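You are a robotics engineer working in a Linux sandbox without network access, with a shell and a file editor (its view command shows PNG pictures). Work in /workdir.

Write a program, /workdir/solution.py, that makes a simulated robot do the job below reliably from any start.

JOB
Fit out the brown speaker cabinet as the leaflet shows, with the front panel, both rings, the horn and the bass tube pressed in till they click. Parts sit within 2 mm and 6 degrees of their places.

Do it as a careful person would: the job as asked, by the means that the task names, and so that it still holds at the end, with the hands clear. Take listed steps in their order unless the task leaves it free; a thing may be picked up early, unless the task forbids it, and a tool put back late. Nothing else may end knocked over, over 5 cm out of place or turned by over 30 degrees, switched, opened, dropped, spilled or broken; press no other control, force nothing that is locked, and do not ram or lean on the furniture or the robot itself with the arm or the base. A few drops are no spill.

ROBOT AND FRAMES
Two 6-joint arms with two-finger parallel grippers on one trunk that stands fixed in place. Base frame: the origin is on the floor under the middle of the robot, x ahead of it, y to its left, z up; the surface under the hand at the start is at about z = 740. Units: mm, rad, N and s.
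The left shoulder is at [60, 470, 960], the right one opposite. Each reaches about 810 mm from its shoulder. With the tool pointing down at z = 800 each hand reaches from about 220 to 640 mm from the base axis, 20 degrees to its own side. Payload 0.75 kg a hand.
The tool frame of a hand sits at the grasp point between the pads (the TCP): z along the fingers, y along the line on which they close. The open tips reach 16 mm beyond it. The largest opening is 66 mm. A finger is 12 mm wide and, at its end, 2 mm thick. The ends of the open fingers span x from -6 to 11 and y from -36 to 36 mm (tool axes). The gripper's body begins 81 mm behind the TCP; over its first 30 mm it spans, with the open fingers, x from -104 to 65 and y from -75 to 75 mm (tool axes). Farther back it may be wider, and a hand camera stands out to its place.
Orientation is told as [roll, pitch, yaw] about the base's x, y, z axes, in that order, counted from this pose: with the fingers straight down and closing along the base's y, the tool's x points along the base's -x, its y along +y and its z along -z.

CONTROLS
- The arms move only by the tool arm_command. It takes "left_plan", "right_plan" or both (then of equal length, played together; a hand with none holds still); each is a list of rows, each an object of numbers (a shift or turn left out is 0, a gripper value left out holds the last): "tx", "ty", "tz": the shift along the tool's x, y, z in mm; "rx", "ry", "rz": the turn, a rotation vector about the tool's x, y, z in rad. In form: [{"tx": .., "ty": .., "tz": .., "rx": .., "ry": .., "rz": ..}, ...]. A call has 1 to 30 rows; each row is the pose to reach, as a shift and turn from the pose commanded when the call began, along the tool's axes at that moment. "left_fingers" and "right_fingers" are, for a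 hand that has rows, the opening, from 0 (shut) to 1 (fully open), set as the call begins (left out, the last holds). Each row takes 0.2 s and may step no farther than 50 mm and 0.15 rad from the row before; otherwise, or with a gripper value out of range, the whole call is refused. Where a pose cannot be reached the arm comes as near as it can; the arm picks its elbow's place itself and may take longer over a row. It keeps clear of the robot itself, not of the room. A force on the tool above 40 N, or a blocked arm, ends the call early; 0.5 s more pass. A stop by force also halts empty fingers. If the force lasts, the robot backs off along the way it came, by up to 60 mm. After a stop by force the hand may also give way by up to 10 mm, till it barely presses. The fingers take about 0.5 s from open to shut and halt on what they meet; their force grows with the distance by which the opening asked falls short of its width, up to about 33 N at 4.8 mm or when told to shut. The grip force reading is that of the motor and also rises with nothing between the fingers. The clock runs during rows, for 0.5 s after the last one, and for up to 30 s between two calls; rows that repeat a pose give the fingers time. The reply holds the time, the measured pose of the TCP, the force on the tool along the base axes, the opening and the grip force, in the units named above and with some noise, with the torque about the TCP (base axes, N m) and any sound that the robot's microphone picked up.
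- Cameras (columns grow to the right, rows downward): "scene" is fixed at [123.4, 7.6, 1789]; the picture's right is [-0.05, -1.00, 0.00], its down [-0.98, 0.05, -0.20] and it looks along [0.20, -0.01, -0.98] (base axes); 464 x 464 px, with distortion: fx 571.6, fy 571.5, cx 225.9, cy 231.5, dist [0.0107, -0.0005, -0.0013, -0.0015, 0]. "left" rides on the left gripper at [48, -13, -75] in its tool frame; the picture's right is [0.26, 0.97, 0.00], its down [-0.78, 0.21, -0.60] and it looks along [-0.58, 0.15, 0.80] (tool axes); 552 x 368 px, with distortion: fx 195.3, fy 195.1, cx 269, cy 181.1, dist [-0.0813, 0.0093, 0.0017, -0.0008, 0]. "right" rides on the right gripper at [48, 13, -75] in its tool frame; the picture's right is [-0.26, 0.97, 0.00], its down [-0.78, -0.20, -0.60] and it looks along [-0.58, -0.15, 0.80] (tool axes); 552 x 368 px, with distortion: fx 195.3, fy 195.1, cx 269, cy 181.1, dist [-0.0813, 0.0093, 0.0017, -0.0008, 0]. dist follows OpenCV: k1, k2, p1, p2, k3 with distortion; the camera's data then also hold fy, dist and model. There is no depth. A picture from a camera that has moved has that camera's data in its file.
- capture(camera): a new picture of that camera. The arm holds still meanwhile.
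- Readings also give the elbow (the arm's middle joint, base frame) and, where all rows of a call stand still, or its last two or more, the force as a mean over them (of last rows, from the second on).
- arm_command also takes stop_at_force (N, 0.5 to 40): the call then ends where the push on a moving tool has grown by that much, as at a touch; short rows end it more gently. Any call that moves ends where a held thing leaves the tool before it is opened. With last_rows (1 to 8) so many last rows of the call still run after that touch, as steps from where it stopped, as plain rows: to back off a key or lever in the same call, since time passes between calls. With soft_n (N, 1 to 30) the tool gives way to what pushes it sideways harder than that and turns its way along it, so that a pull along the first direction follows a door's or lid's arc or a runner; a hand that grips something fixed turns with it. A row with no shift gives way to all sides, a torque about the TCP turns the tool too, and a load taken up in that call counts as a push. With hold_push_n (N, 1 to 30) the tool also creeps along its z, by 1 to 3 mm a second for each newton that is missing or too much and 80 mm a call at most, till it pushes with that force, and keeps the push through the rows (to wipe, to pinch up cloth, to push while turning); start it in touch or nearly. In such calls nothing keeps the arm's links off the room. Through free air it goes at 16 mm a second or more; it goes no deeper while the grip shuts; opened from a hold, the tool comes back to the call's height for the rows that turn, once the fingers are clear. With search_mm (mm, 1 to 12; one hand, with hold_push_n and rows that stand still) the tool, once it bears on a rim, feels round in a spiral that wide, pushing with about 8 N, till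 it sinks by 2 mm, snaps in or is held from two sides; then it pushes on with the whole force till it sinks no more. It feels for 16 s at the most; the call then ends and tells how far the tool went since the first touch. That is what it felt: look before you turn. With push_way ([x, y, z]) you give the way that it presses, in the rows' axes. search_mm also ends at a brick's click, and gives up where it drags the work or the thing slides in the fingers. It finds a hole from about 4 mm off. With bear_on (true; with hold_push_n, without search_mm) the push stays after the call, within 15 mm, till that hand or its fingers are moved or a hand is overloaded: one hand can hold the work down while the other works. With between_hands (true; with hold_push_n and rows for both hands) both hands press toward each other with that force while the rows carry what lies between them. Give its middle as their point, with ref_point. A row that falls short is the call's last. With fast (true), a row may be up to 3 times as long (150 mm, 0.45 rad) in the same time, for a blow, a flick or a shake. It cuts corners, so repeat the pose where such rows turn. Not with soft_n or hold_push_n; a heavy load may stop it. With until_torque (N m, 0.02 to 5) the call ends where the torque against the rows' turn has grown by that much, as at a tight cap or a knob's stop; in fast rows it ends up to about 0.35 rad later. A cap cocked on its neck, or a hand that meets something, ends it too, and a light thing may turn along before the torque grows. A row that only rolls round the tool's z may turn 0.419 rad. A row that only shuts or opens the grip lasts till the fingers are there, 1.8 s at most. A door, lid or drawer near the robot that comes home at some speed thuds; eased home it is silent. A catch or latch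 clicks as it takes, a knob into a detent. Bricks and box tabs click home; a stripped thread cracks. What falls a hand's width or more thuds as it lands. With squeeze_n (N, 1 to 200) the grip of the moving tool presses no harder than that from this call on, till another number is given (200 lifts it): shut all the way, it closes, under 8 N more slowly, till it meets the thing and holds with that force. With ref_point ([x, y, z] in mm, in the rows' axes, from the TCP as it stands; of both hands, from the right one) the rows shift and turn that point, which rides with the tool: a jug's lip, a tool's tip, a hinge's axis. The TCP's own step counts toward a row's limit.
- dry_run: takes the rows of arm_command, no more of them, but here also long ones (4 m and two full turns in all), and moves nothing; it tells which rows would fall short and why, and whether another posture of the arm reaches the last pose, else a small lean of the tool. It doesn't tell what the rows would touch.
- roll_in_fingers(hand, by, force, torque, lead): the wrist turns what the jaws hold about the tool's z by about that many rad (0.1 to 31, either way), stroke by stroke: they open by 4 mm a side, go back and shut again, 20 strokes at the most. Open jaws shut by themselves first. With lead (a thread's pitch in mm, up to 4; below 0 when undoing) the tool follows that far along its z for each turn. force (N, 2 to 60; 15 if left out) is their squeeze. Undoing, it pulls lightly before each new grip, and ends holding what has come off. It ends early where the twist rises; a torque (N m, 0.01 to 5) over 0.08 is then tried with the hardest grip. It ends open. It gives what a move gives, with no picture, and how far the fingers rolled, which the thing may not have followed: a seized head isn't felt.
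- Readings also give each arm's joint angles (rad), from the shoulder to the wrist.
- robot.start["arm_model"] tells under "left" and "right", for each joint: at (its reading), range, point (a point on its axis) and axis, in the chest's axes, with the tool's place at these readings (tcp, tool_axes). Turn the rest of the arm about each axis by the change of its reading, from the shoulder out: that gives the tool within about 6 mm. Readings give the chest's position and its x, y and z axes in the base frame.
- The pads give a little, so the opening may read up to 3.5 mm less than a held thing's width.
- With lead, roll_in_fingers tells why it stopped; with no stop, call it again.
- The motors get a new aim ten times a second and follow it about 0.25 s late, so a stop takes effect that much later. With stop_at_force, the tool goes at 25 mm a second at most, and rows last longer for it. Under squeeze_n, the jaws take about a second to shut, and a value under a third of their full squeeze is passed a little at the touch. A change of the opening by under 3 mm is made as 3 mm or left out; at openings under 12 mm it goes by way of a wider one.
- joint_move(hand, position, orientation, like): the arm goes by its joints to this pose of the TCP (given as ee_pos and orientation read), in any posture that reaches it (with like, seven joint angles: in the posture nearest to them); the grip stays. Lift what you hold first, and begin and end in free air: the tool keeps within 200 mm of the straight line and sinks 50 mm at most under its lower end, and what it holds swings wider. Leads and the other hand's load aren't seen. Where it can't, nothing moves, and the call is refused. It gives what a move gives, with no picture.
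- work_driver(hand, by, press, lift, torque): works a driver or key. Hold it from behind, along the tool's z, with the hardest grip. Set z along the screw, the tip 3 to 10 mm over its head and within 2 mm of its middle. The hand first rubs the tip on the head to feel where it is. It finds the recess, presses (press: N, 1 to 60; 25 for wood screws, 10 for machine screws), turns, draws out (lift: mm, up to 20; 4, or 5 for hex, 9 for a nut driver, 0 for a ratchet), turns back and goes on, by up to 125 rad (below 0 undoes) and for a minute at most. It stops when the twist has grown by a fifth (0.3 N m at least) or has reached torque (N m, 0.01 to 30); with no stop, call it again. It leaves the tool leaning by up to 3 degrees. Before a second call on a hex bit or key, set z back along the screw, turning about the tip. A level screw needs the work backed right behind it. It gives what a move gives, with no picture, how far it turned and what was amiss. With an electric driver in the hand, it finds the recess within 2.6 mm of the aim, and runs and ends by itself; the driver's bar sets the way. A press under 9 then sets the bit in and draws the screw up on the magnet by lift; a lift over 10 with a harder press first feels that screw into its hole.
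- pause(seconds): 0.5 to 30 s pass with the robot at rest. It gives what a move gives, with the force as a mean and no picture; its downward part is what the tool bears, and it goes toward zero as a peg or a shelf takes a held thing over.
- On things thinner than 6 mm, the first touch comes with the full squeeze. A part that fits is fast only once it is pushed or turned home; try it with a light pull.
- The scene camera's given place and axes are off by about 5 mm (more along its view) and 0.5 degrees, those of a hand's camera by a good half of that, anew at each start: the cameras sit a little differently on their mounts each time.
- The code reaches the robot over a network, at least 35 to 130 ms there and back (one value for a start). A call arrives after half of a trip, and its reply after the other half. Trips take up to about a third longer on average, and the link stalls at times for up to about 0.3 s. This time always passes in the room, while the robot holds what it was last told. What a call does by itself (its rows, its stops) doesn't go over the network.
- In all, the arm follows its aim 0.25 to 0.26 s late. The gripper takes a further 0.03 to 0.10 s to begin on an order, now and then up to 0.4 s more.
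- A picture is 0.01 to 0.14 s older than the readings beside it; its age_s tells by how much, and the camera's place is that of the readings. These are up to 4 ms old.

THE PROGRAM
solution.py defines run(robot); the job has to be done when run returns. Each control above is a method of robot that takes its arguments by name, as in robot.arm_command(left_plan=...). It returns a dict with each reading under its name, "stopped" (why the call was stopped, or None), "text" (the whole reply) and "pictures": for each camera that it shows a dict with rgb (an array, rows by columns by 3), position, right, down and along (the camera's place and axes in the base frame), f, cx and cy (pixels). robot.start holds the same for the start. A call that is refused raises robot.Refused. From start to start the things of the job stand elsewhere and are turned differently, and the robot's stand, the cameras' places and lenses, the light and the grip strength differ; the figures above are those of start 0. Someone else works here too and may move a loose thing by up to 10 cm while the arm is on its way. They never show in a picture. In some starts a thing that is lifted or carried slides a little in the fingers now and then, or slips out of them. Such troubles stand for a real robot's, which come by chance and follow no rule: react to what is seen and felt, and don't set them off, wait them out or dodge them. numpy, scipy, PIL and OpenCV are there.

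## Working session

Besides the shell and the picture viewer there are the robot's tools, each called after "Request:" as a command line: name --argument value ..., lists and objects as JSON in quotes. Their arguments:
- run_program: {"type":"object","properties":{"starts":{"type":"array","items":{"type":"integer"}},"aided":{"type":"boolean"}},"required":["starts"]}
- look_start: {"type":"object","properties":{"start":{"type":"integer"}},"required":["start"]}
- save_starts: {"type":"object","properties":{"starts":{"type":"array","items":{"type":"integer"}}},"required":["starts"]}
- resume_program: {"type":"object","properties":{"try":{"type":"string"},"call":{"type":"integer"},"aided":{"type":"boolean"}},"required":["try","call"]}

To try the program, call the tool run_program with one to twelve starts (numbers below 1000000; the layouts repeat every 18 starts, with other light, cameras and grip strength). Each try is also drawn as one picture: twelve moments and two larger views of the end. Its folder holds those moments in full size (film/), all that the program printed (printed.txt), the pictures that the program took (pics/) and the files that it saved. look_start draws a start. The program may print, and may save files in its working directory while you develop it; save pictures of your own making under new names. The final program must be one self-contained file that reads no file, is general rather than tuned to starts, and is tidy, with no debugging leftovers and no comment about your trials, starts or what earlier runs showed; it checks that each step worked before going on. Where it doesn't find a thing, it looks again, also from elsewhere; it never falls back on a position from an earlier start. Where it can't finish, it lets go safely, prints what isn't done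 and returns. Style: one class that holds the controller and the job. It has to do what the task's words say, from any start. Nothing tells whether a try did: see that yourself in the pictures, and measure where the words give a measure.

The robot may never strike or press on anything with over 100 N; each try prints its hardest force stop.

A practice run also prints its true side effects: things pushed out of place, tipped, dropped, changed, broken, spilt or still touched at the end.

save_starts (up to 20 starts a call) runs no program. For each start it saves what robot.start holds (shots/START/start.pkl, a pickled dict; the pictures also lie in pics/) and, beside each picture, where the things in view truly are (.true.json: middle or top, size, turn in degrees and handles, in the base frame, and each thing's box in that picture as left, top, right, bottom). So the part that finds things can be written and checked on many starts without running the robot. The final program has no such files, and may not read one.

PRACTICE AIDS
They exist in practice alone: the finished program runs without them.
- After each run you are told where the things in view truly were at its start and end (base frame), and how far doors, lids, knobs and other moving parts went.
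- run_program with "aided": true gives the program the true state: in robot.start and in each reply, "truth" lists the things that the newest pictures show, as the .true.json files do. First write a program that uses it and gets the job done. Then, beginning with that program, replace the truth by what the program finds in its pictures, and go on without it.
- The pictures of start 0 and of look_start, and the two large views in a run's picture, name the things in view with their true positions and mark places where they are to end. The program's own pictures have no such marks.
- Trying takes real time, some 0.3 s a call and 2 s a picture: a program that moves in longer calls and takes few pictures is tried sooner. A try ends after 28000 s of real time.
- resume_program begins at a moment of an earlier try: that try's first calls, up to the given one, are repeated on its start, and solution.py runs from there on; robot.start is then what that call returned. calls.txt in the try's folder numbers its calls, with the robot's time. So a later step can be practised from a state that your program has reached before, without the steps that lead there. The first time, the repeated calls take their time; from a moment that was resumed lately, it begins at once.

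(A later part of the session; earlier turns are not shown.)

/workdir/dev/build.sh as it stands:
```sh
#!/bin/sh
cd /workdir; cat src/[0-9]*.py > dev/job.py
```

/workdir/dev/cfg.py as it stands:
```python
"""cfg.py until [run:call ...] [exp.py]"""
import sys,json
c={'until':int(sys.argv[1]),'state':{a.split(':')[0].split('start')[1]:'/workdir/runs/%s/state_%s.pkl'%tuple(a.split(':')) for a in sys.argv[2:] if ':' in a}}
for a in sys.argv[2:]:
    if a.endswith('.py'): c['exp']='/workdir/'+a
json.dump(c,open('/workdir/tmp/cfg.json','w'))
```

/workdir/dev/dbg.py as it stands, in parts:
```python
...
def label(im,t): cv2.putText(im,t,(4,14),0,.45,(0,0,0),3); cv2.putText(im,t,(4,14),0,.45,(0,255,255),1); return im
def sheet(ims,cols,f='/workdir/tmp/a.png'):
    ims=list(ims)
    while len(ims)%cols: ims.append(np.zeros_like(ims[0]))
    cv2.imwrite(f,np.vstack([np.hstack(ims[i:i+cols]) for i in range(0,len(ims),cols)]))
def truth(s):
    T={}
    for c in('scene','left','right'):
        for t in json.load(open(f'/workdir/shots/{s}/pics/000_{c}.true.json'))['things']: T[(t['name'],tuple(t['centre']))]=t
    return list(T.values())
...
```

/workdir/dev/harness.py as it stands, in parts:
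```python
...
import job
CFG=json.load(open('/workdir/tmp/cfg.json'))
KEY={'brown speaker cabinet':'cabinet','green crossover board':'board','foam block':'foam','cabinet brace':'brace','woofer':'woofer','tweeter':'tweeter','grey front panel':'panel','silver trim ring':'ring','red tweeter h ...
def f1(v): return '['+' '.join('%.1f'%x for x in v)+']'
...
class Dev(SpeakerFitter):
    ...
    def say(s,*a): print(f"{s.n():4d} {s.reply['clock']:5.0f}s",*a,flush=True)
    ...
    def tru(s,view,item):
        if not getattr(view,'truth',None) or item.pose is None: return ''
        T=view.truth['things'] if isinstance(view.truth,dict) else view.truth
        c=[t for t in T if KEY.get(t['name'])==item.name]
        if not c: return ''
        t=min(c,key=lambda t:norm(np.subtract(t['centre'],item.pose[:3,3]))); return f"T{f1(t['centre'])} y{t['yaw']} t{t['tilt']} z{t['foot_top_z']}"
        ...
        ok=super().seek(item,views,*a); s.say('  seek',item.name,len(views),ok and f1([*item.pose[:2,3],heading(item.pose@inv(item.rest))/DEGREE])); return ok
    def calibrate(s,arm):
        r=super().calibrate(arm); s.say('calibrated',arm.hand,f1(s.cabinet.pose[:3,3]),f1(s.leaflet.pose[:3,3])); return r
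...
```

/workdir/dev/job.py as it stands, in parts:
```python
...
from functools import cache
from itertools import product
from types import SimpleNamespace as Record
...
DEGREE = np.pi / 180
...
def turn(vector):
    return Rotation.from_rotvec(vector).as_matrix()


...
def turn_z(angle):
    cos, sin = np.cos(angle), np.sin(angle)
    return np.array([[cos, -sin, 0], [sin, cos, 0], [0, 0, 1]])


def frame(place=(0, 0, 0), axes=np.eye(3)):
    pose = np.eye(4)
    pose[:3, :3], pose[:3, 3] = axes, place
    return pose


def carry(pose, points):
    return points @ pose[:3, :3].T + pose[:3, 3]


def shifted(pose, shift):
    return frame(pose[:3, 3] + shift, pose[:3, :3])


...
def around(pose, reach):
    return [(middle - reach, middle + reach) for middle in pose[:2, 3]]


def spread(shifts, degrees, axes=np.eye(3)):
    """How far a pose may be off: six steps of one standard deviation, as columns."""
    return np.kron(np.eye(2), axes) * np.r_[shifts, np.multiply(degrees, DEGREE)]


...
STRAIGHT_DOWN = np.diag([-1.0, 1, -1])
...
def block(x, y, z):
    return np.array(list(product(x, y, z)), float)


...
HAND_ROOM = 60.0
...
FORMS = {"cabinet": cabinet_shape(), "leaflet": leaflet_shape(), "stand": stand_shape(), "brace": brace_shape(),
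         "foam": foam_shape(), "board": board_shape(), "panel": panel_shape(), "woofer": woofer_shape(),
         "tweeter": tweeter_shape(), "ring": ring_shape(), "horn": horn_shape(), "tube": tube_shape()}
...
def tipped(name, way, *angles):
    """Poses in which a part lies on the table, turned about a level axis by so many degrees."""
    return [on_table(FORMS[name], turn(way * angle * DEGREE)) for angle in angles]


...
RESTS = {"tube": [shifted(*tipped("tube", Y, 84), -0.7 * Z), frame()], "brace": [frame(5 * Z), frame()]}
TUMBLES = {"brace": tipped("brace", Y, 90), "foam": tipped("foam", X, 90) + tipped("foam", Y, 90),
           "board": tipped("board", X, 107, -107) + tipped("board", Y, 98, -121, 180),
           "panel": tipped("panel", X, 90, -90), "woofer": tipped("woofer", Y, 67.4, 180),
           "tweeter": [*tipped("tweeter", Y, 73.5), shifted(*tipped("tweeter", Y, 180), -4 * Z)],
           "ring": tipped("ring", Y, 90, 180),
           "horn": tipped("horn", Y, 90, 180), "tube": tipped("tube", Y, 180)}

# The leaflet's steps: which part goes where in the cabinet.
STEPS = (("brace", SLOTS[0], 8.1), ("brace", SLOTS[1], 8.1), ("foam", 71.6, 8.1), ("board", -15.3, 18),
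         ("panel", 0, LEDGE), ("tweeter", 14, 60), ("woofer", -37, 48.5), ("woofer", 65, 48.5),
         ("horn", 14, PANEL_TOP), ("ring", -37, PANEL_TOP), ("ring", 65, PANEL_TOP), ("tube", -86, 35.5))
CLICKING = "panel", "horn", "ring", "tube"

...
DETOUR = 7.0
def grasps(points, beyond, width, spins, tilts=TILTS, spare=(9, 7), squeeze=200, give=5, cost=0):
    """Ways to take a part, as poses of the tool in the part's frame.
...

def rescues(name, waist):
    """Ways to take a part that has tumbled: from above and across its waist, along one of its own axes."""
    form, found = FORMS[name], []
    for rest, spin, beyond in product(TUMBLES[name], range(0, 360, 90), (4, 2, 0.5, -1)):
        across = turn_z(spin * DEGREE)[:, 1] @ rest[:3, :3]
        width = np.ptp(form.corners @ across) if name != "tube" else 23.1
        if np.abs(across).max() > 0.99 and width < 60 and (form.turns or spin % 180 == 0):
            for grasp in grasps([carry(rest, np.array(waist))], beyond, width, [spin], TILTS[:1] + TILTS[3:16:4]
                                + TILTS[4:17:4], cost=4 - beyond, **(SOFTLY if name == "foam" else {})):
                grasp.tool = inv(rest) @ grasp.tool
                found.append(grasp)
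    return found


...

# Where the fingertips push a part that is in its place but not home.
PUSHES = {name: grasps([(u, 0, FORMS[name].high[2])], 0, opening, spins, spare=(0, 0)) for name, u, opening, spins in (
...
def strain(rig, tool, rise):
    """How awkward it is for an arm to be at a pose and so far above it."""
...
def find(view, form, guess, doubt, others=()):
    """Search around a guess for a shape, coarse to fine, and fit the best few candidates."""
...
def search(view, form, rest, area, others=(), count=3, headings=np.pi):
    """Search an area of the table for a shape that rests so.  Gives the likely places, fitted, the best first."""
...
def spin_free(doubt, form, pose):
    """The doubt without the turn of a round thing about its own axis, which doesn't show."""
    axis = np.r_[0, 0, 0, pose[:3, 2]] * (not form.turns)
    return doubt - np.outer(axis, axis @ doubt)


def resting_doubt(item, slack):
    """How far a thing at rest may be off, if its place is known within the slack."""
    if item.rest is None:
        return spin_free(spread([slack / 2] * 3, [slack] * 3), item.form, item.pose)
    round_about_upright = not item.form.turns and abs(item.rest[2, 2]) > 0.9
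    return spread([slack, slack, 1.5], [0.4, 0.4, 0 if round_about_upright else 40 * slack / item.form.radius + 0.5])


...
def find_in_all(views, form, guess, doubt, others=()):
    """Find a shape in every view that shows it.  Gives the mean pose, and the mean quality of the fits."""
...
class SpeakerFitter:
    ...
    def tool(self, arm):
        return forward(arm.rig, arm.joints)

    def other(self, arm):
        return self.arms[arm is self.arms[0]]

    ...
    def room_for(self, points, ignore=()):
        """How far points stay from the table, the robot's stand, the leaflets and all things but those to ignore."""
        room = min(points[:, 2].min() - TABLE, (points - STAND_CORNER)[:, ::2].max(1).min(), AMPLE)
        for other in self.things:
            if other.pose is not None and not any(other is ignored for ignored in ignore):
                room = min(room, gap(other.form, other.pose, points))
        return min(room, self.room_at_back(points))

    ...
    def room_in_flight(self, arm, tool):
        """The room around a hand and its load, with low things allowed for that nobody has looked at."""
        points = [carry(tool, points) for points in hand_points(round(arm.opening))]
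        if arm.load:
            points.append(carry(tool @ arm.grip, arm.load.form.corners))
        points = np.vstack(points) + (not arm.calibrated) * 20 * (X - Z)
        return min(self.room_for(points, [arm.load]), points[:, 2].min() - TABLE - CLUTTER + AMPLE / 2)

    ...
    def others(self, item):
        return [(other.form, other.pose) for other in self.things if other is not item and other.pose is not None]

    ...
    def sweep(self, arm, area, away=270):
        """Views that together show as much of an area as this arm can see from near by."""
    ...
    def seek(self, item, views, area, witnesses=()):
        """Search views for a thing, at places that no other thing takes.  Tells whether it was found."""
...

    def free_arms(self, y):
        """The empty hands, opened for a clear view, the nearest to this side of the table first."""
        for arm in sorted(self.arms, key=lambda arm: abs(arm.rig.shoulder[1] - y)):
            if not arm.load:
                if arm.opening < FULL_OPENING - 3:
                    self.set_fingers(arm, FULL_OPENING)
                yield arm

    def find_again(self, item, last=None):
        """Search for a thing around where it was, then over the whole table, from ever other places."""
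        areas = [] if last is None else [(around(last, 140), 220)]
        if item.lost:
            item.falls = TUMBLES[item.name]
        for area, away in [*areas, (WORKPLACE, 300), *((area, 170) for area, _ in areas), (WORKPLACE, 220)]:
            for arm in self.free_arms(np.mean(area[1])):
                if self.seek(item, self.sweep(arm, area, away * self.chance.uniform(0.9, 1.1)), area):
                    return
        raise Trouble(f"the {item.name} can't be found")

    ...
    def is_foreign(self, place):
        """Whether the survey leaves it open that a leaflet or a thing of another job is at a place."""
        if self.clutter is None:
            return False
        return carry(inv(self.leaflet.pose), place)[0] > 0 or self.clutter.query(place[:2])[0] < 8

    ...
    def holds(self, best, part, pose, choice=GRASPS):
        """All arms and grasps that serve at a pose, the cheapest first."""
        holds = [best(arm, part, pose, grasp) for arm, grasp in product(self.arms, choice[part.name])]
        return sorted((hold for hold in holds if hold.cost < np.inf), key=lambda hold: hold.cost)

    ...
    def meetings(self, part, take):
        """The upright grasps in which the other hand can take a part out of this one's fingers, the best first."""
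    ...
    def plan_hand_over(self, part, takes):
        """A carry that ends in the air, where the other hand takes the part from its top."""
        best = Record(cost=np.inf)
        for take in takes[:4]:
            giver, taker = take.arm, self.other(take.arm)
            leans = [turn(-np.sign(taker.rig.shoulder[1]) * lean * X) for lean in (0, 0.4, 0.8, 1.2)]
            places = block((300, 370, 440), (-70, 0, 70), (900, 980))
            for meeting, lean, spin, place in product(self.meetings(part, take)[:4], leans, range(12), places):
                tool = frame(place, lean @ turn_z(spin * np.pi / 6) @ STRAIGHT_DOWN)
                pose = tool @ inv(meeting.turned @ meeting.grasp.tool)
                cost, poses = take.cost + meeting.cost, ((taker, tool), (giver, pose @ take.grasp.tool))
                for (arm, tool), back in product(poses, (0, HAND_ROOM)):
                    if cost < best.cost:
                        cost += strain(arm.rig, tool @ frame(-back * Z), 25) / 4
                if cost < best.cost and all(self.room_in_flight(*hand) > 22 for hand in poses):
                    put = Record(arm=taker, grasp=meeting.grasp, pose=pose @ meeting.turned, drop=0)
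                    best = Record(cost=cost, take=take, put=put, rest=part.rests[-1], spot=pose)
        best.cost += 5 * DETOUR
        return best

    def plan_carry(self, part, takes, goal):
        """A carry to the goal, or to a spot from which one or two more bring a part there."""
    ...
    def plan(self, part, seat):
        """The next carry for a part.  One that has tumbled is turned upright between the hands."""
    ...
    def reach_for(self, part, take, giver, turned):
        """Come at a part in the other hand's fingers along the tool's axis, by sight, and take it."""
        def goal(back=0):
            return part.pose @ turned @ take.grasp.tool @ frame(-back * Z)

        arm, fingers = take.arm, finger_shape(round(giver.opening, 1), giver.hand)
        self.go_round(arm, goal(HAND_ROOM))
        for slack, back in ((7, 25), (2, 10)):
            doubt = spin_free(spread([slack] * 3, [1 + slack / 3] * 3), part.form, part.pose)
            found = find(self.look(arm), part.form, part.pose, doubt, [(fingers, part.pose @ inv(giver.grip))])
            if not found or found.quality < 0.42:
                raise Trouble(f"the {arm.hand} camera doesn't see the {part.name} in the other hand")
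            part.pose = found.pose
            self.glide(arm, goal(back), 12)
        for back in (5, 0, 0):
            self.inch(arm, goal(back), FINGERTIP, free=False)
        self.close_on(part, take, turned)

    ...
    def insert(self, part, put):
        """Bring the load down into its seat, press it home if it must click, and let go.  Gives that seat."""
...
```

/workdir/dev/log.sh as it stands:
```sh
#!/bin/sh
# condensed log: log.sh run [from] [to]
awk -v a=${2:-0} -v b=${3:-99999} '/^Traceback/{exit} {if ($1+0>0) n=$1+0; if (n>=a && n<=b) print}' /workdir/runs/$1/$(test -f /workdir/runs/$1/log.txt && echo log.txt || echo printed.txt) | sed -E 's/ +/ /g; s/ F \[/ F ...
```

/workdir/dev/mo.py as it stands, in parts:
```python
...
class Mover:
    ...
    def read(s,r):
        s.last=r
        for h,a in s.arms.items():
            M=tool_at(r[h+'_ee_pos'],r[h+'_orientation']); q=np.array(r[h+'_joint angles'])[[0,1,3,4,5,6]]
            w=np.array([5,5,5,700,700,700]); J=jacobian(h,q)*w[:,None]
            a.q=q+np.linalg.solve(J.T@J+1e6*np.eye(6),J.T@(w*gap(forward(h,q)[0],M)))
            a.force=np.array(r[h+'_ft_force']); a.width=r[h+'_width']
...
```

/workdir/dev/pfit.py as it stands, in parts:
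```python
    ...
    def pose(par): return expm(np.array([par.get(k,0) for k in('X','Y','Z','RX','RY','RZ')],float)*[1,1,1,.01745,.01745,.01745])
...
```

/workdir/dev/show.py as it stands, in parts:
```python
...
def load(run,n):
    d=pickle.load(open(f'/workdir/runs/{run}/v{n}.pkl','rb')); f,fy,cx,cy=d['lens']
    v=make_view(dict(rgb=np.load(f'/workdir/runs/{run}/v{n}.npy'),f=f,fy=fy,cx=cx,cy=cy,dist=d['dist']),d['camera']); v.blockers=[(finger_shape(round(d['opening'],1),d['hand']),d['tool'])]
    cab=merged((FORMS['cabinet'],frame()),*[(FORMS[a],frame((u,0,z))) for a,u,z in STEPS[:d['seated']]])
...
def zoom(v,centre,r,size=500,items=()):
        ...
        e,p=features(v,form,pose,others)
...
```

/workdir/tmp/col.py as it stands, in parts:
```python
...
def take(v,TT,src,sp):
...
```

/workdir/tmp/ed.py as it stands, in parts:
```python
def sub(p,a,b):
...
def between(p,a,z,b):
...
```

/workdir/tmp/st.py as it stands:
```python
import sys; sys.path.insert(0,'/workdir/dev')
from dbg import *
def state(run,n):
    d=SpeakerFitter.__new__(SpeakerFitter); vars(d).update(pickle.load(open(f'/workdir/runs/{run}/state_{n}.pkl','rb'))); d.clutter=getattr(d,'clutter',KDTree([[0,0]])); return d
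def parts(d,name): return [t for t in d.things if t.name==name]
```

```bash
cd /workdir/dev; cat > ../tmp/perch.py <<'E'
import sys; sys.path.insert(0,'/workdir/dev')
from show import *
CASES=[('054_start145','foam',[256,259,262]),('054_start146','board',[329,332,335]),('054_start146','board',[341,343,345]),('054_start147','board',[299,301]),('054_start147','board',[307,310,312]),('054_start152','woofer',[583,585,587]),('054_start152','woofer',[593,596])]
KEY={'foam':'foam block','board':'green crossover board','woofer':'woofer'}
ims=[]
for run,name,ns in CASES:
    D=[load(run,n) for n in ns]; views=[d.view for d in D]
    part=[t for t in D[0].things if t.name==name]
    part=max(part,key=lambda t:t.pose[2,3]); others=D[0].others(part); area=around(part.pose,140); form=part.form
    T=D[0].truth['things'] if isinstance(D[0].truth,dict) else D[0].truth
    print(run,name,[(t['centre'],t['yaw'],t['tilt']) for t in T if t['name']==KEY[name]])
    t0=time.time(); R=[]
    for view,h in product(views,(8,28,48,68)):
        for f in search(view,form,frame(h*Z),area,others,2):
            g=find(view,form,f.pose,spin_free(spread([4,4,6],[10,10,6]),form,f.pose),others)
            if g: R.append((g.quality,f.quality,h,g,view))
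    R.sort(key=lambda r:-r[0])
    for q,q0,h,g,view in R[:6]:
        a=find_in_all(views,form,g.pose,spin_free(spread([2]*3,[3]*3),form,g.pose),others)
        print('  %.2f %.2f h%d n%d all %.2f'%(q,q0,h,g.count,a.quality),a.pose[:3,3].round(),'tilt %.0f'%(np.arccos(a.pose[2,2].clip(-1,1))/DEGREE))
    print('  %.0fs'%(time.time()-t0))
    q,q0,h,g,view=R[0]; ims.append(label(zoom(view,g.pose[:3,3],55,330,[(form,g.pose,others)]),run))
sheet(ims,4)
E
OMP_NUM_THREADS=1 python3 ../tmp/perch.py
```

```text
054_start145 foam [([477.0, -127.0, 820.0], -90.0, 0)]
  0.92 0.60 h48 n123 all 0.81 [ 486. -137.  802.] tilt 1
  0.91 0.74 h68 n134 all 0.81 [ 486. -137.  802.] tilt 2
  0.90 0.33 h68 n148 all 0.81 [ 486. -137.  802.] tilt 1
  0.77 0.68 h48 n155 all 0.85 [ 486. -137.  802.] tilt 2
  0.77 0.74 h68 n155 all 0.83 [ 486. -137.  802.] tilt 1
  0.77 0.25 h68 n153 all 0.82 [ 486. -137.  802.] tilt 1
  4s
054_start146 board [([392.0, 56.0, 761.0], -98.0, 0)]
  0.88 0.17 h8 n35 all 0.88 [ 326. -153.  739.] tilt 1
  0.88 0.78 h8 n36 all 0.58 [ 314. -153.  741.] tilt 5
  0.85 0.83 h8 n167 all 0.80 [378.  62. 750.] tilt 1
  0.85 0.40 h8 n133 all 0.81 [379.  62. 750.] tilt 1
  0.84 0.47 h28 n197 all 0.80 [378.  62. 750.] tilt 1
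  0.79 0.74 h8 n77 all 0.82 [378.  62. 750.] tilt 1
  8s
054_start146 board [([392.0, 56.0, 761.0], -98.0, 0)]
  0.73 0.75 h8 n137 all 0.72 [379.  64. 746.] tilt 0
  0.73 0.72 h8 n136 all 0.73 [379.  63. 747.] tilt 1
  0.72 0.42 h28 n177 all 0.70 [378.  62. 749.] tilt 3
  0.72 0.71 h8 n146 all 0.72 [379.  63. 747.] tilt 1
  0.71 0.52 h28 n160 all 0.69 [379.  62. 749.] tilt 1
  0.70 0.26 h8 n129 all 0.69 [379.  63. 747.] tilt 1
  8s
054_start147 board [([401.0, 124.0, 761.0], -124.0, 0)]
  0.83 0.83 h8 n158 all 0.77 [402. 121. 748.] tilt 1
  0.82 0.45 h28 n142 all 0.77 [402. 121. 748.] tilt 1
  0.71 0.69 h8 n139 all 0.75 [403. 121. 747.] tilt 1
  0.68 0.39 h28 n171 all 0.75 [402. 121. 749.] tilt 0
  0.66 0.35 h48 n172 all 0.65 [400. 121. 751.] tilt 6
  0.57 0.25 h8 n173 all 0.75 [402. 121. 750.] tilt 1
  6s
054_start147 board [([401.0, 124.0, 761.0], -124.0, 0)]
  0.75 0.39 h28 n172 all 0.76 [402. 121. 750.] tilt 1
  0.75 0.73 h8 n169 all 0.73 [402. 121. 750.] tilt 1
  0.72 0.75 h8 n148 all 0.74 [403. 123. 746.] tilt 0
  0.72 0.40 h28 n167 all 0.74 [402. 121. 750.] tilt 1
  0.70 0.28 h8 n148 all 0.75 [403. 123. 747.] tilt 0
  0.45 0.23 h8 n68 all 0.00 [503. 221. 742.] tilt 9
  8s
054_start152 woofer [([354.0, -1.0, 766.0], 118.0, 158), ([401.0, -159.0, 804.0], 173.0, 0)]
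  1.00 1.00 h48 n23 all 0.90 [ 397. -159.  789.] tilt 0
  1.00 1.00 h48 n55 all 1.00 [ 397. -159.  788.] tilt 1
  0.99 0.49 h68 n25 all 0.74 [ 400. -161.  792.] tilt 9
  0.90 0.50 h68 n105 all 0.89 [ 396. -158.  791.] tilt 2
  0.34 0.23 h8 n145 all 0.00 [355.  -9. 750.] tilt 28
  0.29 0.24 h28 n176 all 0.22 [359. -24. 762.] tilt 3
  5s
054_start152 woofer [([354.0, -1.0, 766.0], 118.0, 158), ([401.0, -159.0, 804.0], 173.0, 0)]
  1.00 0.97 h48 n18 all 0.98 [ 397. -159.  789.] tilt 1
  1.00 1.00 h48 n13 all 0.97 [ 398. -160.  789.] tilt 0
  0.87 0.37 h68 n170 all 0.89 [ 397. -159.  790.] tilt 0
  0.80 0.60 h68 n54 all 0.58 [ 392. -149.  798.] tilt 7
  0.52 0.42 h48 n68 all 0.55 [ 489. -157.  786.] tilt 3
  0.47 0.33 h68 n128 all 0.00 [ 483. -190.  821.] tilt 18
  2s
```

```bash
cd /workdir; cp -r src src_bak_0130; cat tmp/ed.py; cat > tmp/e1.py <<'E'
import sys; sys.path.insert(0,'/workdir/tmp')
from ed import *
sub('20','''TUMBLES = {"brace": tipped("brace", Y, 90), "foam": tipped("foam", X, 90) + tipped("foam", Y, 90),
           "board": tipped("board", X, 107, -107) + tipped("board", Y, 98, -121, 180),
           "panel": tipped("panel", X, 90, -90), "woofer": tipped("woofer", Y, 67.4, 180),
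           "tweeter": [*tipped("tweeter", Y, 73.5), shifted(*tipped("tweeter", Y, 180), -4 * Z)],
           "ring": tipped("ring", Y, 90, 180),
           "horn": tipped("horn", Y, 90, 180), "tube": tipped("tube", Y, 180)}
''','''TUMBLES = {
    "brace": tipped("brace", Y, 90) + tipped("brace", X, 90),
    "foam": tipped("foam", X, 90) + tipped("foam", Y, 90),
    "board": tipped("board", X, 107, -107) + tipped("board", Y, 98, -121, 180),
    "panel": tipped("panel", X, 90, -90),
    "tweeter": [*tipped("tweeter", Y, 73.5), shifted(*tipped("tweeter", Y, 180), -4 * Z)],
    "woofer": tipped("woofer", Y, 67.4, 180),
    "horn": tipped("horn", Y, 90, 180),
    "ring": tipped("ring", Y, 90, 180),
    "tube": tipped("tube", Y, 180),
}
''')
between('25','def rescues(','# Where the fingertips push','''def rescues(name, *waists, width=None, **manner):
    """Ways to take a part that has tumbled: from above and across a waist, along one of its own axes."""
    form, found = FORMS[name], []
    for rest, spin, beyond in product(TUMBLES[name], range(0, 360 if form.turns else 180, 90), (4, 2, 0.5, -1)):
        across = turn_z(spin * DEGREE)[:, 1] @ rest[:3, :3]
        sides = form.corners @ across
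        if np.abs(across).max() > 0.99 and np.ptp(sides) < 60:
            points = waists + np.outer((sides.min() + sides.max()) / 2 - waists @ across, across)
            for grasp in grasps(carry(rest, np.unique(points.round(1), axis=0)), beyond, width or np.ptp(sides), [spin],
                                (0, 12, -12, 24, -24, 34, -34, 42, -42), cost=4 - beyond, **manner):
                grasp.tool = inv(rest) @ grasp.tool
                found.append(grasp)
    return found


RESCUES = {
    "brace": rescues("brace", (0, 20, 23), (0, -20, 23)),
    "foam": rescues("foam", (0, 0, 18), **SOFTLY),
    "board": rescues("board", (0, 0, 0.5)),
    "panel": rescues("panel", (-7, 23, 8), (-7, -23, 8)),
    "tweeter": rescues("tweeter", (0, 0, 14.6)),
    "woofer": rescues("woofer", (0, 0, 26.2)),
    "horn": rescues("horn", (0, 0, 7)),
    "ring": rescues("ring", (0, 0, 5)),
    "tube": rescues("tube", (0, 0, 10), width=23.1),
}

''')
E
grep -n "def between" -A6 tmp/ed.py; grep -n "falls" src_bak_2340/*.py | cut -c1-160
```

```text
def sub(p,a,b):
    p='/workdir/src/'+p; import glob; p=glob.glob(p+'*')[0]; s=open(p).read()
    assert s.count(a)==1,(p,s.count(a),a[:60]); open(p,'w').write(s.replace(a,b))
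def between(p,a,z,b):
    p='/workdir/src/'+p; import glob; p=glob.glob(p+'*')[0]; s=open(p).read()
    i=s.index(a); j=s.index(z,i) if z else len(s); open(p,'w').write(s[:i]+b+s[j:])
4:def between(p,a,z,b):
5-    p='/workdir/src/'+p; import glob; p=glob.glob(p+'*')[0]; s=open(p).read()
6-    i=s.index(a); j=s.index(z,i) if z else len(s); open(p,'w').write(s[:i]+b+s[j:])
src_bak_2340/20_things.py:164:    return Record(name=name, form=FORMS[name], pose=pose, rests=rests, rest=rests[0], falls=[], lost=False, tries=0)
src_bak_2340/50_sight.py:114:        for view, rest in product(views, item.rests + item.falls):
src_bak_2340/50_sight.py:144:            item.falls = TUMBLES[item.name]
src_bak_2340/60_plan.py:82:        useful, rests = [], part.rests + [rest for rest in part.falls if part.pose[2, 2] < -0.5 < rest[2, 2]]
```

```bash
cd /workdir; sed -i 's/range(0, 360 if form.turns else 180, 90)/range(0, 360, 90 if form.turns else 180)/' tmp/e1.py; python3 tmp/e1.py; cat > tmp/e2.py <<'E'
import sys; sys.path.insert(0,'/workdir/tmp')
from ed import *
sub('50','''    def free_arms(self, y):''','''    def seek_perched(self, part, views, area):
        """Search views for a fallen part that lies on or against something.  Tells whether it was found."""
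        others, form, best = self.others(part), part.form, Record(quality=0.66, pose=None)
        middle = (form.low + form.high) / 2
        inside = np.vstack([solid.mean(0) for solid in form.solids] + [0.8 * (form.corners - middle) + middle])
        for view, rest, height in product(views, part.rests[-1:] + part.falls, PERCHES):
            for guess in search(view, form, shifted(rest, height * Z), area, others, 2):
                found = find(view, form, guess.pose, loose_doubt(form, guess.pose, 5, 10), others)
                if found and found.quality > best.quality and found.count > 80:
                    found = find_in_all(views, form, found.pose, loose_doubt(form, found.pose, 2, 3), others)
                    if (found.quality > best.quality and not self.is_foreign(found.pose[:3, 3])
                            and self.room_for(carry(found.pose, inside), [part]) > -1.5):
                        best = found
        if best.pose is not None:
            part.pose, part.rest, part.lost = best.pose, None, False
        return best.pose is not None

    def free_arms(self, y):''')
sub('50','''                if self.seek(item, self.sweep(arm, area, away * self.chance.uniform(0.9, 1.1)), area):
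                    return
''','''                views = self.sweep(arm, area, away * self.chance.uniform(0.9, 1.1))
                if self.seek(item, views, area) or item.lost and self.seek_perched(item, views, areas[0][0]):
                    return
''')
sub('30','''def resting_doubt(item, slack):
    """How far a thing at rest may be off, if its place is known within the slack."""
    if item.rest is None:
        return spin_free(spread([slack / 2] * 3, [slack] * 3), item.form, item.pose)
''','''def loose_doubt(form, pose, shift, degrees):
    return spin_free(spread([shift] * 3, [degrees] * 3), form, pose)


def resting_doubt(item, slack):
    """How far a thing at rest may be off, if its place is known within the slack."""
    if item.rest is None:
        return loose_doubt(item.form, item.pose, slack / 2, slack)
''')
sub('70','doubt = spin_free(spread([slack] * 3, [1 + slack / 3] * 3), part.form, part.pose)','doubt = loose_doubt(part.form, part.pose, slack, 1 + slack / 3)')
sub('20','''# The leaflet's steps''','''PERCHES = 10, 40, 68

# The leaflet's steps''')
E
python3 tmp/e2.py; sh dev/build.sh; cat > tmp/perch2.py <<'E'
import sys; sys.path.insert(0,'/workdir/tmp')
from st import *
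from show import load,zoom
CASES=[('054_start145','foam',245,[256,259,262]),('054_start146','board',309,[329,332,335]),('054_start147','board',293,[299,301]),('054_start152','woofer',577,[583,585,587]),('054_start152','woofer',577,[593,596]),('054_start145','brace',112,[115,118]),('054_start141','panel',307,[324,327,330,333])]
import os
for run,name,k,ns in CASES:
    d=state(run,k); views=[load(run,n).view for n in ns if os.path.exists(f'/workdir/runs/{run}/v{n}.pkl')]
    part=[p for p in parts(d,name) if p.lost][0]; part.falls=TUMBLES[name]; area=around(part.pose,140); t=time.time()
    a=d.seek(part,views,area); b=a or d.seek_perched(part,views,area)
    print(run,name,len(views),a,b,part.pose[:3,3].round(),'tilt %.0f'%(np.arccos(part.pose[2,2].clip(-1,1))/DEGREE),'%.0fs'%(time.time()-t),flush=True)
    if b:
        seat=frame((STEPS[d.done][1],0,STEPS[d.done][2])); t=time.time(); p=d.plan(part,seat)
        print('   plan %.1f'%p.cost,p.cost<np.inf and (p.take.arm.hand,p.put.arm.hand,p.take.grasp.width,p.rest is None),'%.0fs'%(time.time()-t))
        t=time.time(); takes=d.holds(d.best_take,part,part.pose); p=d.plan_carry(part,takes,d.cabinet.pose@seat)
        print('   carry %.1f'%p.cost,len(takes),p.cost<np.inf and (p.take.arm.hand,p.put.arm.hand,p.take.grasp.width,p.rest is None),'%.0fs'%(time.time()-t))
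E
OMP_NUM_THREADS=1 python3 tmp/perch2.py
```

```text
054_start145 foam 3 False True [ 486. -137.  802.] tilt 1 14s
   plan 9.0 ('right', 'right', 38, True) 2s
   carry 9.0 96 ('right', 'right', 38, True) 2s
054_start146 board 3 False True [379.  61. 750.] tilt 0 43s
   plan 3.4 ('right', 'right', 23, True) 0s
   carry 3.4 218 ('right', 'right', 23, True) 0s
054_start147 board 2 False True [402. 121. 748.] tilt 1 32s
   plan 2.7 ('left', 'left', 23, True) 0s
   carry 2.7 210 ('left', 'left', 23, True) 0s
054_start152 woofer 3 False True [344.  -2. 782.] tilt 157 14s
   plan 44.9 ('right', 'left', np.float64(51.7), False) 4s
   carry inf 0 False 0s
054_start152 woofer 2 False True [344.  -3. 781.] tilt 157 9s
   plan 44.9 ('right', 'left', np.float64(51.7), False) 4s
   carry inf 0 False 0s
054_start145 brace 1 True True [344.   5. 769.] tilt 90 1s
   plan inf False 1s
   carry inf 0 False 0s
054_start141 panel 1 False True [489. 178. 852.] tilt 93 7s
   plan 29.7 ('left', 'left', 59, False) 2s
   carry 29.7 16 ('left', 'left', 59, False) 3s
```

```bash
cd /workdir; cat > tmp/e3.py <<'E'
import sys; sys.path.insert(0,'/workdir/tmp')
from ed import *
between('50','    def seek_perched(','    def free_arms(','''    def is_borne(self, part, pose):
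        """Whether a part at a pose would touch something without being sunk in it."""
        form, middle = part.form, (part.form.low + part.form.high) / 2
        inside = np.vstack([solid.mean(0) for solid in form.solids] + [middle + 0.8 * (form.corners - middle)])
        surface = np.vstack(form.edges)[:, :3]
        return self.room_for(carry(pose, inside), [part]) > -1.5 and self.room_for(carry(pose, surface), [part]) < 5

    def seek_perched(self, part, views, area):
        """Search views for a fallen part that lies on or against something.  Tells whether it was found."""
        others, form, best = self.others(part), part.form, Record(quality=0.66, pose=None)
        for view, rest, height in product(views, part.rests[-1:] + part.falls, PERCHES):
            for guess in search(view, form, shifted(rest, height * Z), area, others, 2):
                found = find(view, form, guess.pose, loose_doubt(form, guess.pose, 5, 10), others)
                if found and found.quality > best.quality and found.count > 80:
                    found = find_in_all(views, form, found.pose, loose_doubt(form, found.pose, 2, 3), others)
                    if found.quality > best.quality and self.is_borne(part, found.pose):
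                        best = best if self.is_foreign(found.pose[:3, 3]) else found
        if best.pose is not None:
            part.pose, part.rest, part.lost = best.pose, None, False
        return best.pose is not None

''')
E
python3 tmp/e3.py; sh dev/build.sh; ls runs/054_start141/v3[123]*.pkl runs/054_start145/v1[12]*.pkl; cat > tmp/b.py <<'E'
import sys; sys.path.insert(0,'/workdir/tmp')
from st import *
d=state('054_start145',112); part=[p for p in parts(d,'brace') if p.lost][0]; part.falls=TUMBLES['brace']; part.rest=part.falls[1]
part.pose=frame([320,3,740],turn_z(-95*DEGREE))@part.rest
print(part.pose,[(t.name,t.pose[:3,3].round()) for t in d.things],d.edge)
print(len(d.holds(d.best_take,part,part.pose)),len(RESCUES['brace']))
H=d.holds(d.best_take,part,part.pose,RESCUES); print(len(H),[(round(h.cost,1),h.grasp.width) for h in H[:8]])
for h in H[:4]: print(len(d.meetings(part,h)),h.grasp.tool[:3,3])
E
python3 tmp/b.py
```

```text
runs/054_start141/v312.pkl
runs/054_start141/v314.pkl
runs/054_start141/v319.pkl
runs/054_start141/v321.pkl
runs/054_start141/v326.pkl
runs/054_start141/v328.pkl
runs/054_start141/v331.pkl
runs/054_start141/v333.pkl
runs/054_start141/v335.pkl
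runs/054_start141/v337.pkl
runs/054_start145/v116.pkl
runs/054_start145/v118.pkl
runs/054_start145/v123.pkl
runs/054_start145/v125.pkl
runs/054_start145/v127.pkl
[[ -0.09   0.    -1.   343.16]
 [ -1.    -0.     0.09   0.97]
 [  0.     1.     0.   769.  ]
 [  0.     0.     0.     1.  ]] [('cabinet', array([ 413., -166.,  740.])), ('panel', array([ 397., -281.,  740.])), ('foam', array([414.,  42., 741.])), ('board', array([339., 103., 740.])), ('woofer', array([ 325., -415.,  740.])), ('woofer', array([ 420., -384.,  740.])), ('ring', array([340., -58., 740.])), ('ring', array([424., -49., 741.])), ('horn', array([507., -82., 740.])), ('tweeter', array([ 588., -318.,  740.])), ('tube', array([499.,  96., 751.])), ('stand', array([501.,  30., 740.])), ('brace', array([343.,   1., 769.]))] 253.21999211008927
0 504
365 [(np.float64(0.8), np.float64(46.500000000000014)), (np.float64(0.8), np.float64(5.8000000000000025)), (np.float64(0.8), np.float64(46.500000000000014)), (np.float64(0.9), np.float64(5.8000000000000025)), (np.float64(0.9), np.float64(46.500000000000014)), (np.float64(0.9), np.float64(46.500000000000014)), (np.float64(1.0), np.float64(5.800000000000008)), (np.float64(1.0), np.float64(5.8000000000000025))]
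0 [ 3.  -8.  23.2]
0 [ 0. -8. 20.]
0 [-3.  -8.  23.2]
0 [ 0. -8. 20.]
```

```bash
cd /workdir; cat > tmp/e4.py <<'E'
import sys; sys.path.insert(0,'/workdir/tmp')
from ed import *
between('25','def rescues(','RESCUES = {','''def rescues(name, *waists, width=None, **manner):
    """Ways to take a part that has tumbled: from above, across its topmost waist, along one of its own axes."""
    form, tilts, found = FORMS[name], (0, 12, -12, 24, -24, 34, -34, 42, -42), []
    for rest, spin, beyond in product(TUMBLES[name], range(0, 360, 90 if form.turns else 180), (4, 2, 0.5, -1)):
        across, waist = turn_z(spin * DEGREE)[:, 1] @ rest[:3, :3], max(waists, key=rest[2, :3].dot)
        sides = form.corners @ across
        if np.abs(across).max() > 0.99 and np.ptp(sides) < 60:
            point = carry(rest, waist + ((sides.min() + sides.max()) / 2 - across @ waist) * across)
            for grasp in grasps([point], beyond, width or np.ptp(sides), [spin], tilts, cost=4 - beyond, **manner):
                grasp.tool = inv(rest) @ grasp.tool
                found.append(grasp)
    return found


''')
between('60','        best = Record(cost=np.inf)\n        for take in takes[:4]:','        best.cost += 5 * DETOUR','''        best, places = Record(cost=np.inf), block((300, 370, 440), (-70, 0, 70), (900, 980))
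        offers = ((take, meeting) for take in takes[:40] for meeting in self.meetings(part, take)[:4])
        for (take, meeting), lean, spin, place in product(islice(offers, 16), (0, 0.4, 0.8, 1.2), range(12), places):
            giver, taker = take.arm, self.other(take.arm)
            axes = turn(-np.sign(taker.rig.shoulder[1]) * lean * X) @ turn_z(spin * np.pi / 6) @ STRAIGHT_DOWN
            pose = frame(place, axes) @ inv(meeting.turned @ meeting.grasp.tool)
            cost, hands = take.cost + meeting.cost, ((taker, frame(place, axes)), (giver, pose @ take.grasp.tool))
            for (arm, tool), back in product(hands, (0, HAND_ROOM)):
                if cost < best.cost:
                    cost += strain(arm.rig, tool @ frame(-back * Z), 25) / 4
            if cost < best.cost and all(self.room_in_flight(*hand) > 22 for hand in hands):
                put = Record(arm=taker, grasp=meeting.grasp, pose=pose @ meeting.turned, drop=0)
                best = Record(cost=cost, take=take, put=put, rest=part.rests[-1], spot=pose)
''')
sub('10','from itertools import product','from itertools import islice, product')
E
python3 tmp/e4.py; sh dev/build.sh; sed -i 's/\[324,327,330,333\]/[326,328,331,333]/; s/\[115,118\]/[116,118]/' tmp/perch2.py; sed -i "s/^CASES=.*/CASES=[('054_start145','foam',245,[256,259,262]),('054_start147','board',293,[299,301]),('054_start152','woofer',577,[593,596]),('054_start145','brace',112,[116,118]),('054_start141','panel',307,[326,328,331,333]),('054_start141','panel',307,[333])]/" tmp/perch2.py;  OMP_NUM_THREADS=1 python3 tmp/perch2.py
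```

```text
054_start145 foam 3 False True [ 486. -137.  802.] tilt 1 18s
   plan 9.0 ('right', 'right', 38, True) 2s
   carry 9.0 96 ('right', 'right', 38, True) 2s
054_start147 board 2 False True [402. 121. 748.] tilt 1 38s
   plan 2.7 ('left', 'left', 23, True) 1s
   carry 2.7 210 ('left', 'left', 23, True) 1s
054_start152 woofer 2 False True [344.  -3. 781.] tilt 157 11s
   plan 44.9 ('right', 'left', np.float64(51.7), False) 5s
   carry inf 0 False 0s
054_start145 brace 2 True True [345.   5. 769.] tilt 90 3s
   plan 39.9 ('left', 'right', np.float64(5.8000000000000025), False) 4s
   carry inf 0 False 0s
054_start141 panel 4 True True [397. -60. 770.] tilt 90 10s
   plan 51.3 ('right', 'left', np.float64(15.650000000000015), False) 2s
   carry inf 0 False 0s
054_start141 panel 1 False False [398. -60. 830.] tilt 1 8s
```

```bash
cd /workdir; python3 - <<'E'
p='dev/harness.py'; s=open(p).read()
s=s.replace("    def calibrate(s,arm):","""    def seek_perched(s,item,views,*a):
        ok=super().seek_perched(item,views,*a); s.say('  perched',item.name,len(views),ok and f1([*item.pose[:3,3],np.arccos(item.pose[2,2].clip(-1,1))/DEGREE]),s.tru(s,item)); return ok
    def calibrate(s,arm):""",1)
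open(p,'w').write(s)
E
python3 dev/cfg.py 2 054_start145:112; cat tmp/cfg.json
```

```text
{"until": 2, "state": {"145": "/workdir/runs/054_start145/state_112.pkl"}}
```

Request:
resume_program --try "054_start145" --call 112 --aided true

```text
start 145: the program ran to its end; ended at 396 s after 71 calls; force stops 0; side effects: none; picture: runs/055_start145/film.png
truly, at the start (base frame, mm): brown speaker cabinet middle [404.0, -158.0, 771.0], turned -94.0 degrees; green crossover board middle [326.0, 110.0, 751.0], turned -36.0 degrees; foam block middle [403.0, 51.0, 758.0], turned -66.0 degrees; cabinet brace middle [461.0, 40.0, 768.0], turned -90.0 degrees; cabinet brace middle [509.0, 40.0, 768.0], turned -90.0 degrees; woofer middle [320.0, -408.0, 756.0], turned 57.0 degrees; woofer middle [414.0, -375.0, 756.0], turned 90.0 degrees; tweeter middle [582.0, -308.0, 752.0], turned -97.0 degrees; grey front panel middle [390.0, -273.0, 748.0], turned -87.0 degrees; silver trim ring middle [329.0, -50.0, 745.0], turned -95.0 degrees; silver trim ring middle [414.0, -40.0, 745.0], turned -84.0 degrees; red tweeter horn middle [497.0, -71.0, 747.0], turned -87.0 degrees; black bass tube middle [488.0, 127.0, 754.0], turned 176.0 degrees; brace stand middle [485.0, 40.0, 748.0], turned -90.0 degrees; black heat sink middle [375.0, 245.0, 758.0], turned -82.0 degrees; speaker leaflet middle [604.0, -49.0, 887.0], turned -90.0 degrees
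truly, at the end (base frame, mm): brown speaker cabinet middle [404.0, -158.0, 771.0], turned -94.0 degrees; green crossover board middle [326.0, 110.0, 751.0], turned -36.0 degrees; foam block middle [403.0, 52.0, 758.0], turned -68.0 degrees; cabinet brace middle [338.0, -153.0, 771.0], turned 86.0 degrees; cabinet brace middle [439.0, -160.0, 771.0], turned 86.0 degrees; woofer middle [320.0, -408.0, 756.0], turned 57.0 degrees; woofer middle [414.0, -375.0, 756.0], turned 90.0 degrees; tweeter middle [582.0, -308.0, 752.0], turned -97.0 degrees; grey front panel middle [390.0, -273.0, 748.0], turned -87.0 degrees; silver trim ring middle [329.0, -50.0, 745.0], turned -95.0 degrees; silver trim ring middle [414.0, -40.0, 745.0], turned -84.0 degrees; red tweeter horn middle [497.0, -71.0, 747.0], turned -87.0 degrees; black bass tube middle [488.0, 127.0, 754.0], turned 176.0 degrees; black keypad middle [418.0, -695.0, 783.0], turned -90.0 degrees; red front cover middle [445.0, -695.0, 780.0], turned -90.0 degrees; small phone screen middle [467.0, -695.0, 782.0], turned -90.0 degrees
0 retries, 0 drops
 183   396s pictures 41 real 133 cpu 11 MB 194
```

```bash
cd /workdir; python3 dev/cfg.py 5 054_start141:307
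```

```text
(no output)
```

Request:
resume_program --try "054_start141" --call 307 --aided true

```text
start 141: the program ran to its end; ended at 823 s after 151 calls; force stops 0; side effects: none; picture: runs/056_start141/film.png
truly, at the start (base frame, mm): brown speaker cabinet middle [392.0, -105.0, 771.0], turned -92.0 degrees; green crossover board middle [578.0, 171.0, 751.0], turned 89.0 degrees; foam block middle [295.0, 109.0, 758.0], turned 169.0 degrees; cabinet brace middle [389.0, 101.0, 768.0], turned -75.0 degrees; cabinet brace middle [435.0, 114.0, 768.0], turned -75.0 degrees; woofer middle [300.0, -380.0, 756.0], turned 51.0 degrees; woofer middle [408.0, -325.0, 756.0], turned 112.0 degrees; tweeter middle [568.0, -374.0, 752.0], turned 131.0 degrees; grey front panel middle [382.0, -219.0, 748.0], turned -81.0 degrees; silver trim ring middle [307.0, -8.0, 745.0], turned -107.0 degrees; silver trim ring middle [393.0, -10.0, 745.0], turned -78.0 degrees; red tweeter horn middle [465.0, 34.0, 747.0], turned -177.0 degrees; black bass tube middle [457.0, 185.0, 754.0], turned 70.0 degrees; speaker leaflet middle [616.0, -99.0, 887.0], turned -86.0 degrees; brace stand middle [412.0, 108.0, 748.0], turned -75.0 degrees; black heat sink middle [375.0, 295.0, 758.0], turned -82.0 degrees
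truly, at the end (base frame, mm): brown speaker cabinet middle [392.0, -106.0, 771.0], turned -92.0 degrees; green crossover board middle [376.0, -106.0, 769.0], turned -92.0 degrees; foam block middle [462.0, -108.0, 766.0], turned -91.0 degrees; cabinet brace middle [426.0, -107.0, 771.0], turned -92.0 degrees; cabinet brace middle [326.0, -104.0, 771.0], turned -92.0 degrees; woofer middle [300.0, -380.0, 756.0], turned 51.0 degrees; woofer middle [408.0, -325.0, 756.0], turned 112.0 degrees; tweeter middle [568.0, -374.0, 752.0], turned 131.0 degrees; grey front panel middle [392.0, -106.0, 804.0], turned -92.0 degrees; silver trim ring middle [306.0, -8.0, 745.0], turned -107.0 degrees; silver trim ring middle [393.0, -9.0, 745.0], turned -77.0 degrees; red tweeter horn middle [465.0, 34.0, 747.0], turned -177.0 degrees; black bass tube middle [457.0, 185.0, 754.0], turned 70.0 degrees; black keypad middle [418.0, -645.0, 783.0], turned -90.0 degrees; red front cover middle [445.0, -645.0, 780.0], turned -90.0 degrees; small phone screen middle [467.0, -645.0, 782.0], turned -90.0 degrees
1 retries, 0 drops
 458   823s pictures 86 real 254 cpu 34 MB 200
```

```bash
cd /workdir; sh dev/log.sh 056_start141; python3 dev/cfg.py 8 054_start152:577
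```

```text
307 STATE 4 panel
307 STATE again
312 seated q71/12/10/29/25/31 False T[389 -47 769] y-95 t90 z[740, 799]
314 seated q71/15/13/21/27/26 False T[389 -47 769] y-95 t90 z[740, 799]
319 seated q72/13/15/17/24/26 False T[389 -47 769] y-95 t90 z[740, 799]
321 seated q73/16/13/19/23/27 False T[389 -47 769] y-95 t90 z[740, 799]
334 seek panel 4 [396.8 -59.4 -0.4]
334 plan panel 50.7 right w16 tilt 46 drop 0 relay [377 -83.1] (3s)
338 sight panel q0.85 n125 [0.2 0.2 2.6][0.1 0 0] T[389 -47 769] y-95 t90 z[740, 799]
348 lower left -1.9 calls 3 miss [0.9 1.6 1.9][0.5 -0.3 0.2] F[-0.8 -2.9 1]
349 shut w15.4 33.3
351 load q52/45/49/45/40/22/46/26 [0 0 0.3][0.2 0.9 0.1] w15.4 T[389 -47 794] y-93 t89 z[764, 823]
354 load q50/43/38/65/22/24/54/26 [0 0 0.6][0.3 1 0.1] w15.4 T[370 -73 973] y-92 t50 z[942, 1004]
365 shut w16.2 33.2
365 reach q79/73 [-0.5 0.9 0.4][1.6 -1.1 -0.6] [-0.7 1.2 0][1.8 -1 -0.6] miss [0.1 0 0.7][0.5 0.5 0.1] F[-2.2 5.2 -0.1] T[370 -74 974] y-92 t50 z[943, 1005]
370 load SLID q26/74 [-0.6 -1 -0.3][0.4 -0.2 -2.2] w16.1 T[369 -75 972] y-89 t50 z[943, 1000]
370 plan panel 19.7 left w18 tilt 6 drop 0 relay [338.2 116] (7s)
373 load q89/89 [0.1 0 0][-0.1 0.1 0.2] w16.1 T[333 121 793] y31 t1 z[783, 802]
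Trying again: the left hand is held up.
383 plan panel 22.7 left w18 tilt 6 drop 0 relay [338.2 116] (1s)
385 load SLID q40/83 [-0.5 -0.6 0][3.4 -2.8 1.9] w16.4 T[323 123 779] y29 t3 z[766, 793]
392 lower left 6.8 calls 4 miss [-2.8 2.6 -6.8][0.4 0.5 0.2] F[-3.6 5.5 12.4]
395 sight panel q0.59 n284 [1.4 -3.4 3.8][0.1 -0.9 0] T[330 117 751] y31 t5 z[740, 761]
395 STATE again
395 plan panel 11.7 right w18 tilt 18 drop 3 seat (0s)
402 sight panel q0.66 n274 [-0.3 0 3.4][0.3 -0.6 0.1] T[330 117 751] y31 t5 z[740, 761]
410 lower left -0.2 calls 2 miss [-0.2 1 0.2][0.3 -0.1 0] F[-2.8 -5.7 1.6]
411 shut w16.7 33.2
413 load SLID q32/78 [0.9 1.4 0.6][-0.1 4.8 -0.7] w16.6 T[331 115 774] y32 t5 z[763, 785]
416 load q65/65/63/65/28/63/15/22 [-0.1 0 0][0 0 0.1] w16.6 T[392 -105 845] y-92 t1 z[835, 855]
421 load q65/65/63/65/29/63/20/22 [0 0 0][0 0.1 0.1] w16.6 T[392 -106 821] y-92 t0 z[812, 829]
430 load q66/66/65/66/29/64/20/23 [0 0 0][0 0.2 0.1] w16.6 T[392 -107 819] y-92 t1 z[810, 828]
433 lined up 16 [0.3 -0.1 0.1][0.1 0.3 -0.1] F[-0.8 0 0.3]
435 lower left -1.3 calls 2 miss [0.1 0.6 1.3][0.2 0.2 0] F[-1.5 -1.4 0.6]
438 seated q96/85/85 [0.1 -0.8 1.5][0 0.2 0.1] T[392 -106 805] y-92 t0 z[797, 813]
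438 push
450 lower left 0.9 calls 5 miss [-0.9 -1.3 -0.9][-0.3 0 -0.1] F[-1.7 -1.5 10.8]
[453] heard: snap
454 press True [-0.6 -0.3 -0.8][-0.1 0.2 -0.1] [-1.5 0.2 12.2]z829.4 [-1.1 -0.2 16.6]z829.2 [-0.6 0.7 21.1]z828.6 [0.2 1.5 3]z828.7
456 STATE end
458 pictures 86 MB 200
```

Request:
resume_program --try "054_start152" --call 577 --aided true

```text
start 152: the program ran to its end; ended at 1113 s after 109 calls; force stops 0; side effects: none; picture: runs/057_start152/film.png
truly, at the start (base frame, mm): brown speaker cabinet middle [438.0, -157.0, 771.0], turned -88.0 degrees; green crossover board middle [378.0, 59.0, 751.0], turned 134.0 degrees; foam block middle [356.0, 225.0, 758.0], turned -150.0 degrees; cabinet brace middle [517.0, 56.0, 768.0], turned -85.0 degrees; cabinet brace middle [565.0, 60.0, 768.0], turned -85.0 degrees; woofer middle [360.0, -433.0, 756.0], turned -17.0 degrees; woofer middle [619.0, -388.0, 756.0], turned -176.0 degrees; tweeter middle [533.0, -328.0, 752.0], turned -20.0 degrees; grey front panel middle [441.0, -249.0, 748.0], turned -89.0 degrees; silver trim ring middle [355.0, -23.0, 745.0], turned -22.0 degrees; silver trim ring middle [454.0, -42.0, 745.0], turned -76.0 degrees; red tweeter horn middle [545.0, -74.0, 747.0], turned -107.0 degrees; black bass tube middle [450.0, 98.0, 754.0], turned -137.0 degrees; black heat sink middle [425.0, 245.0, 758.0], turned -82.0 degrees; brace stand middle [541.0, 58.0, 748.0], turned -85.0 degrees; red fuse middle [360.0, 295.0, 756.0], turned -90.0 degrees
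truly, at the end (base frame, mm): brown speaker cabinet middle [438.0, -157.0, 771.0], turned -88.0 degrees; woofer middle [502.0, -155.0, 804.0], turned 72.0 degrees; woofer middle [401.0, -159.0, 804.0], turned 173.0 degrees; tweeter middle [452.0, -157.0, 812.0], turned 52.0 degrees; grey front panel middle [438.0, -157.0, 804.0], turned -88.0 degrees; silver trim ring middle [351.0, -1.0, 745.0], turned -8.0 degrees; silver trim ring middle [454.0, -42.0, 745.0], turned -76.0 degrees; red tweeter horn middle [545.0, -74.0, 747.0], turned -107.0 degrees; black bass tube middle [450.0, 98.0, 754.0], turned -137.0 degrees; mixer chassis middle [425.0, 580.0, 764.0], turned -90.0 degrees; black keypad middle [468.0, -695.0, 783.0], turned -90.0 degrees; blue capacitor middle [355.0, 415.0, 756.0], turned -55.0 degrees; red front cover middle [495.0, -695.0, 780.0], turned -90.0 degrees; corroded phone board middle [506.0, -590.0, 755.0], turned -90.0 degrees; blue board rest middle [505.0, -590.0, 746.0], turned -90.0 degrees; small phone screen middle [517.0, -695.0, 782.0], turned -90.0 degrees
0 retries, 0 drops
 686  1113s pictures 120 real 233 cpu 29 MB 184
```

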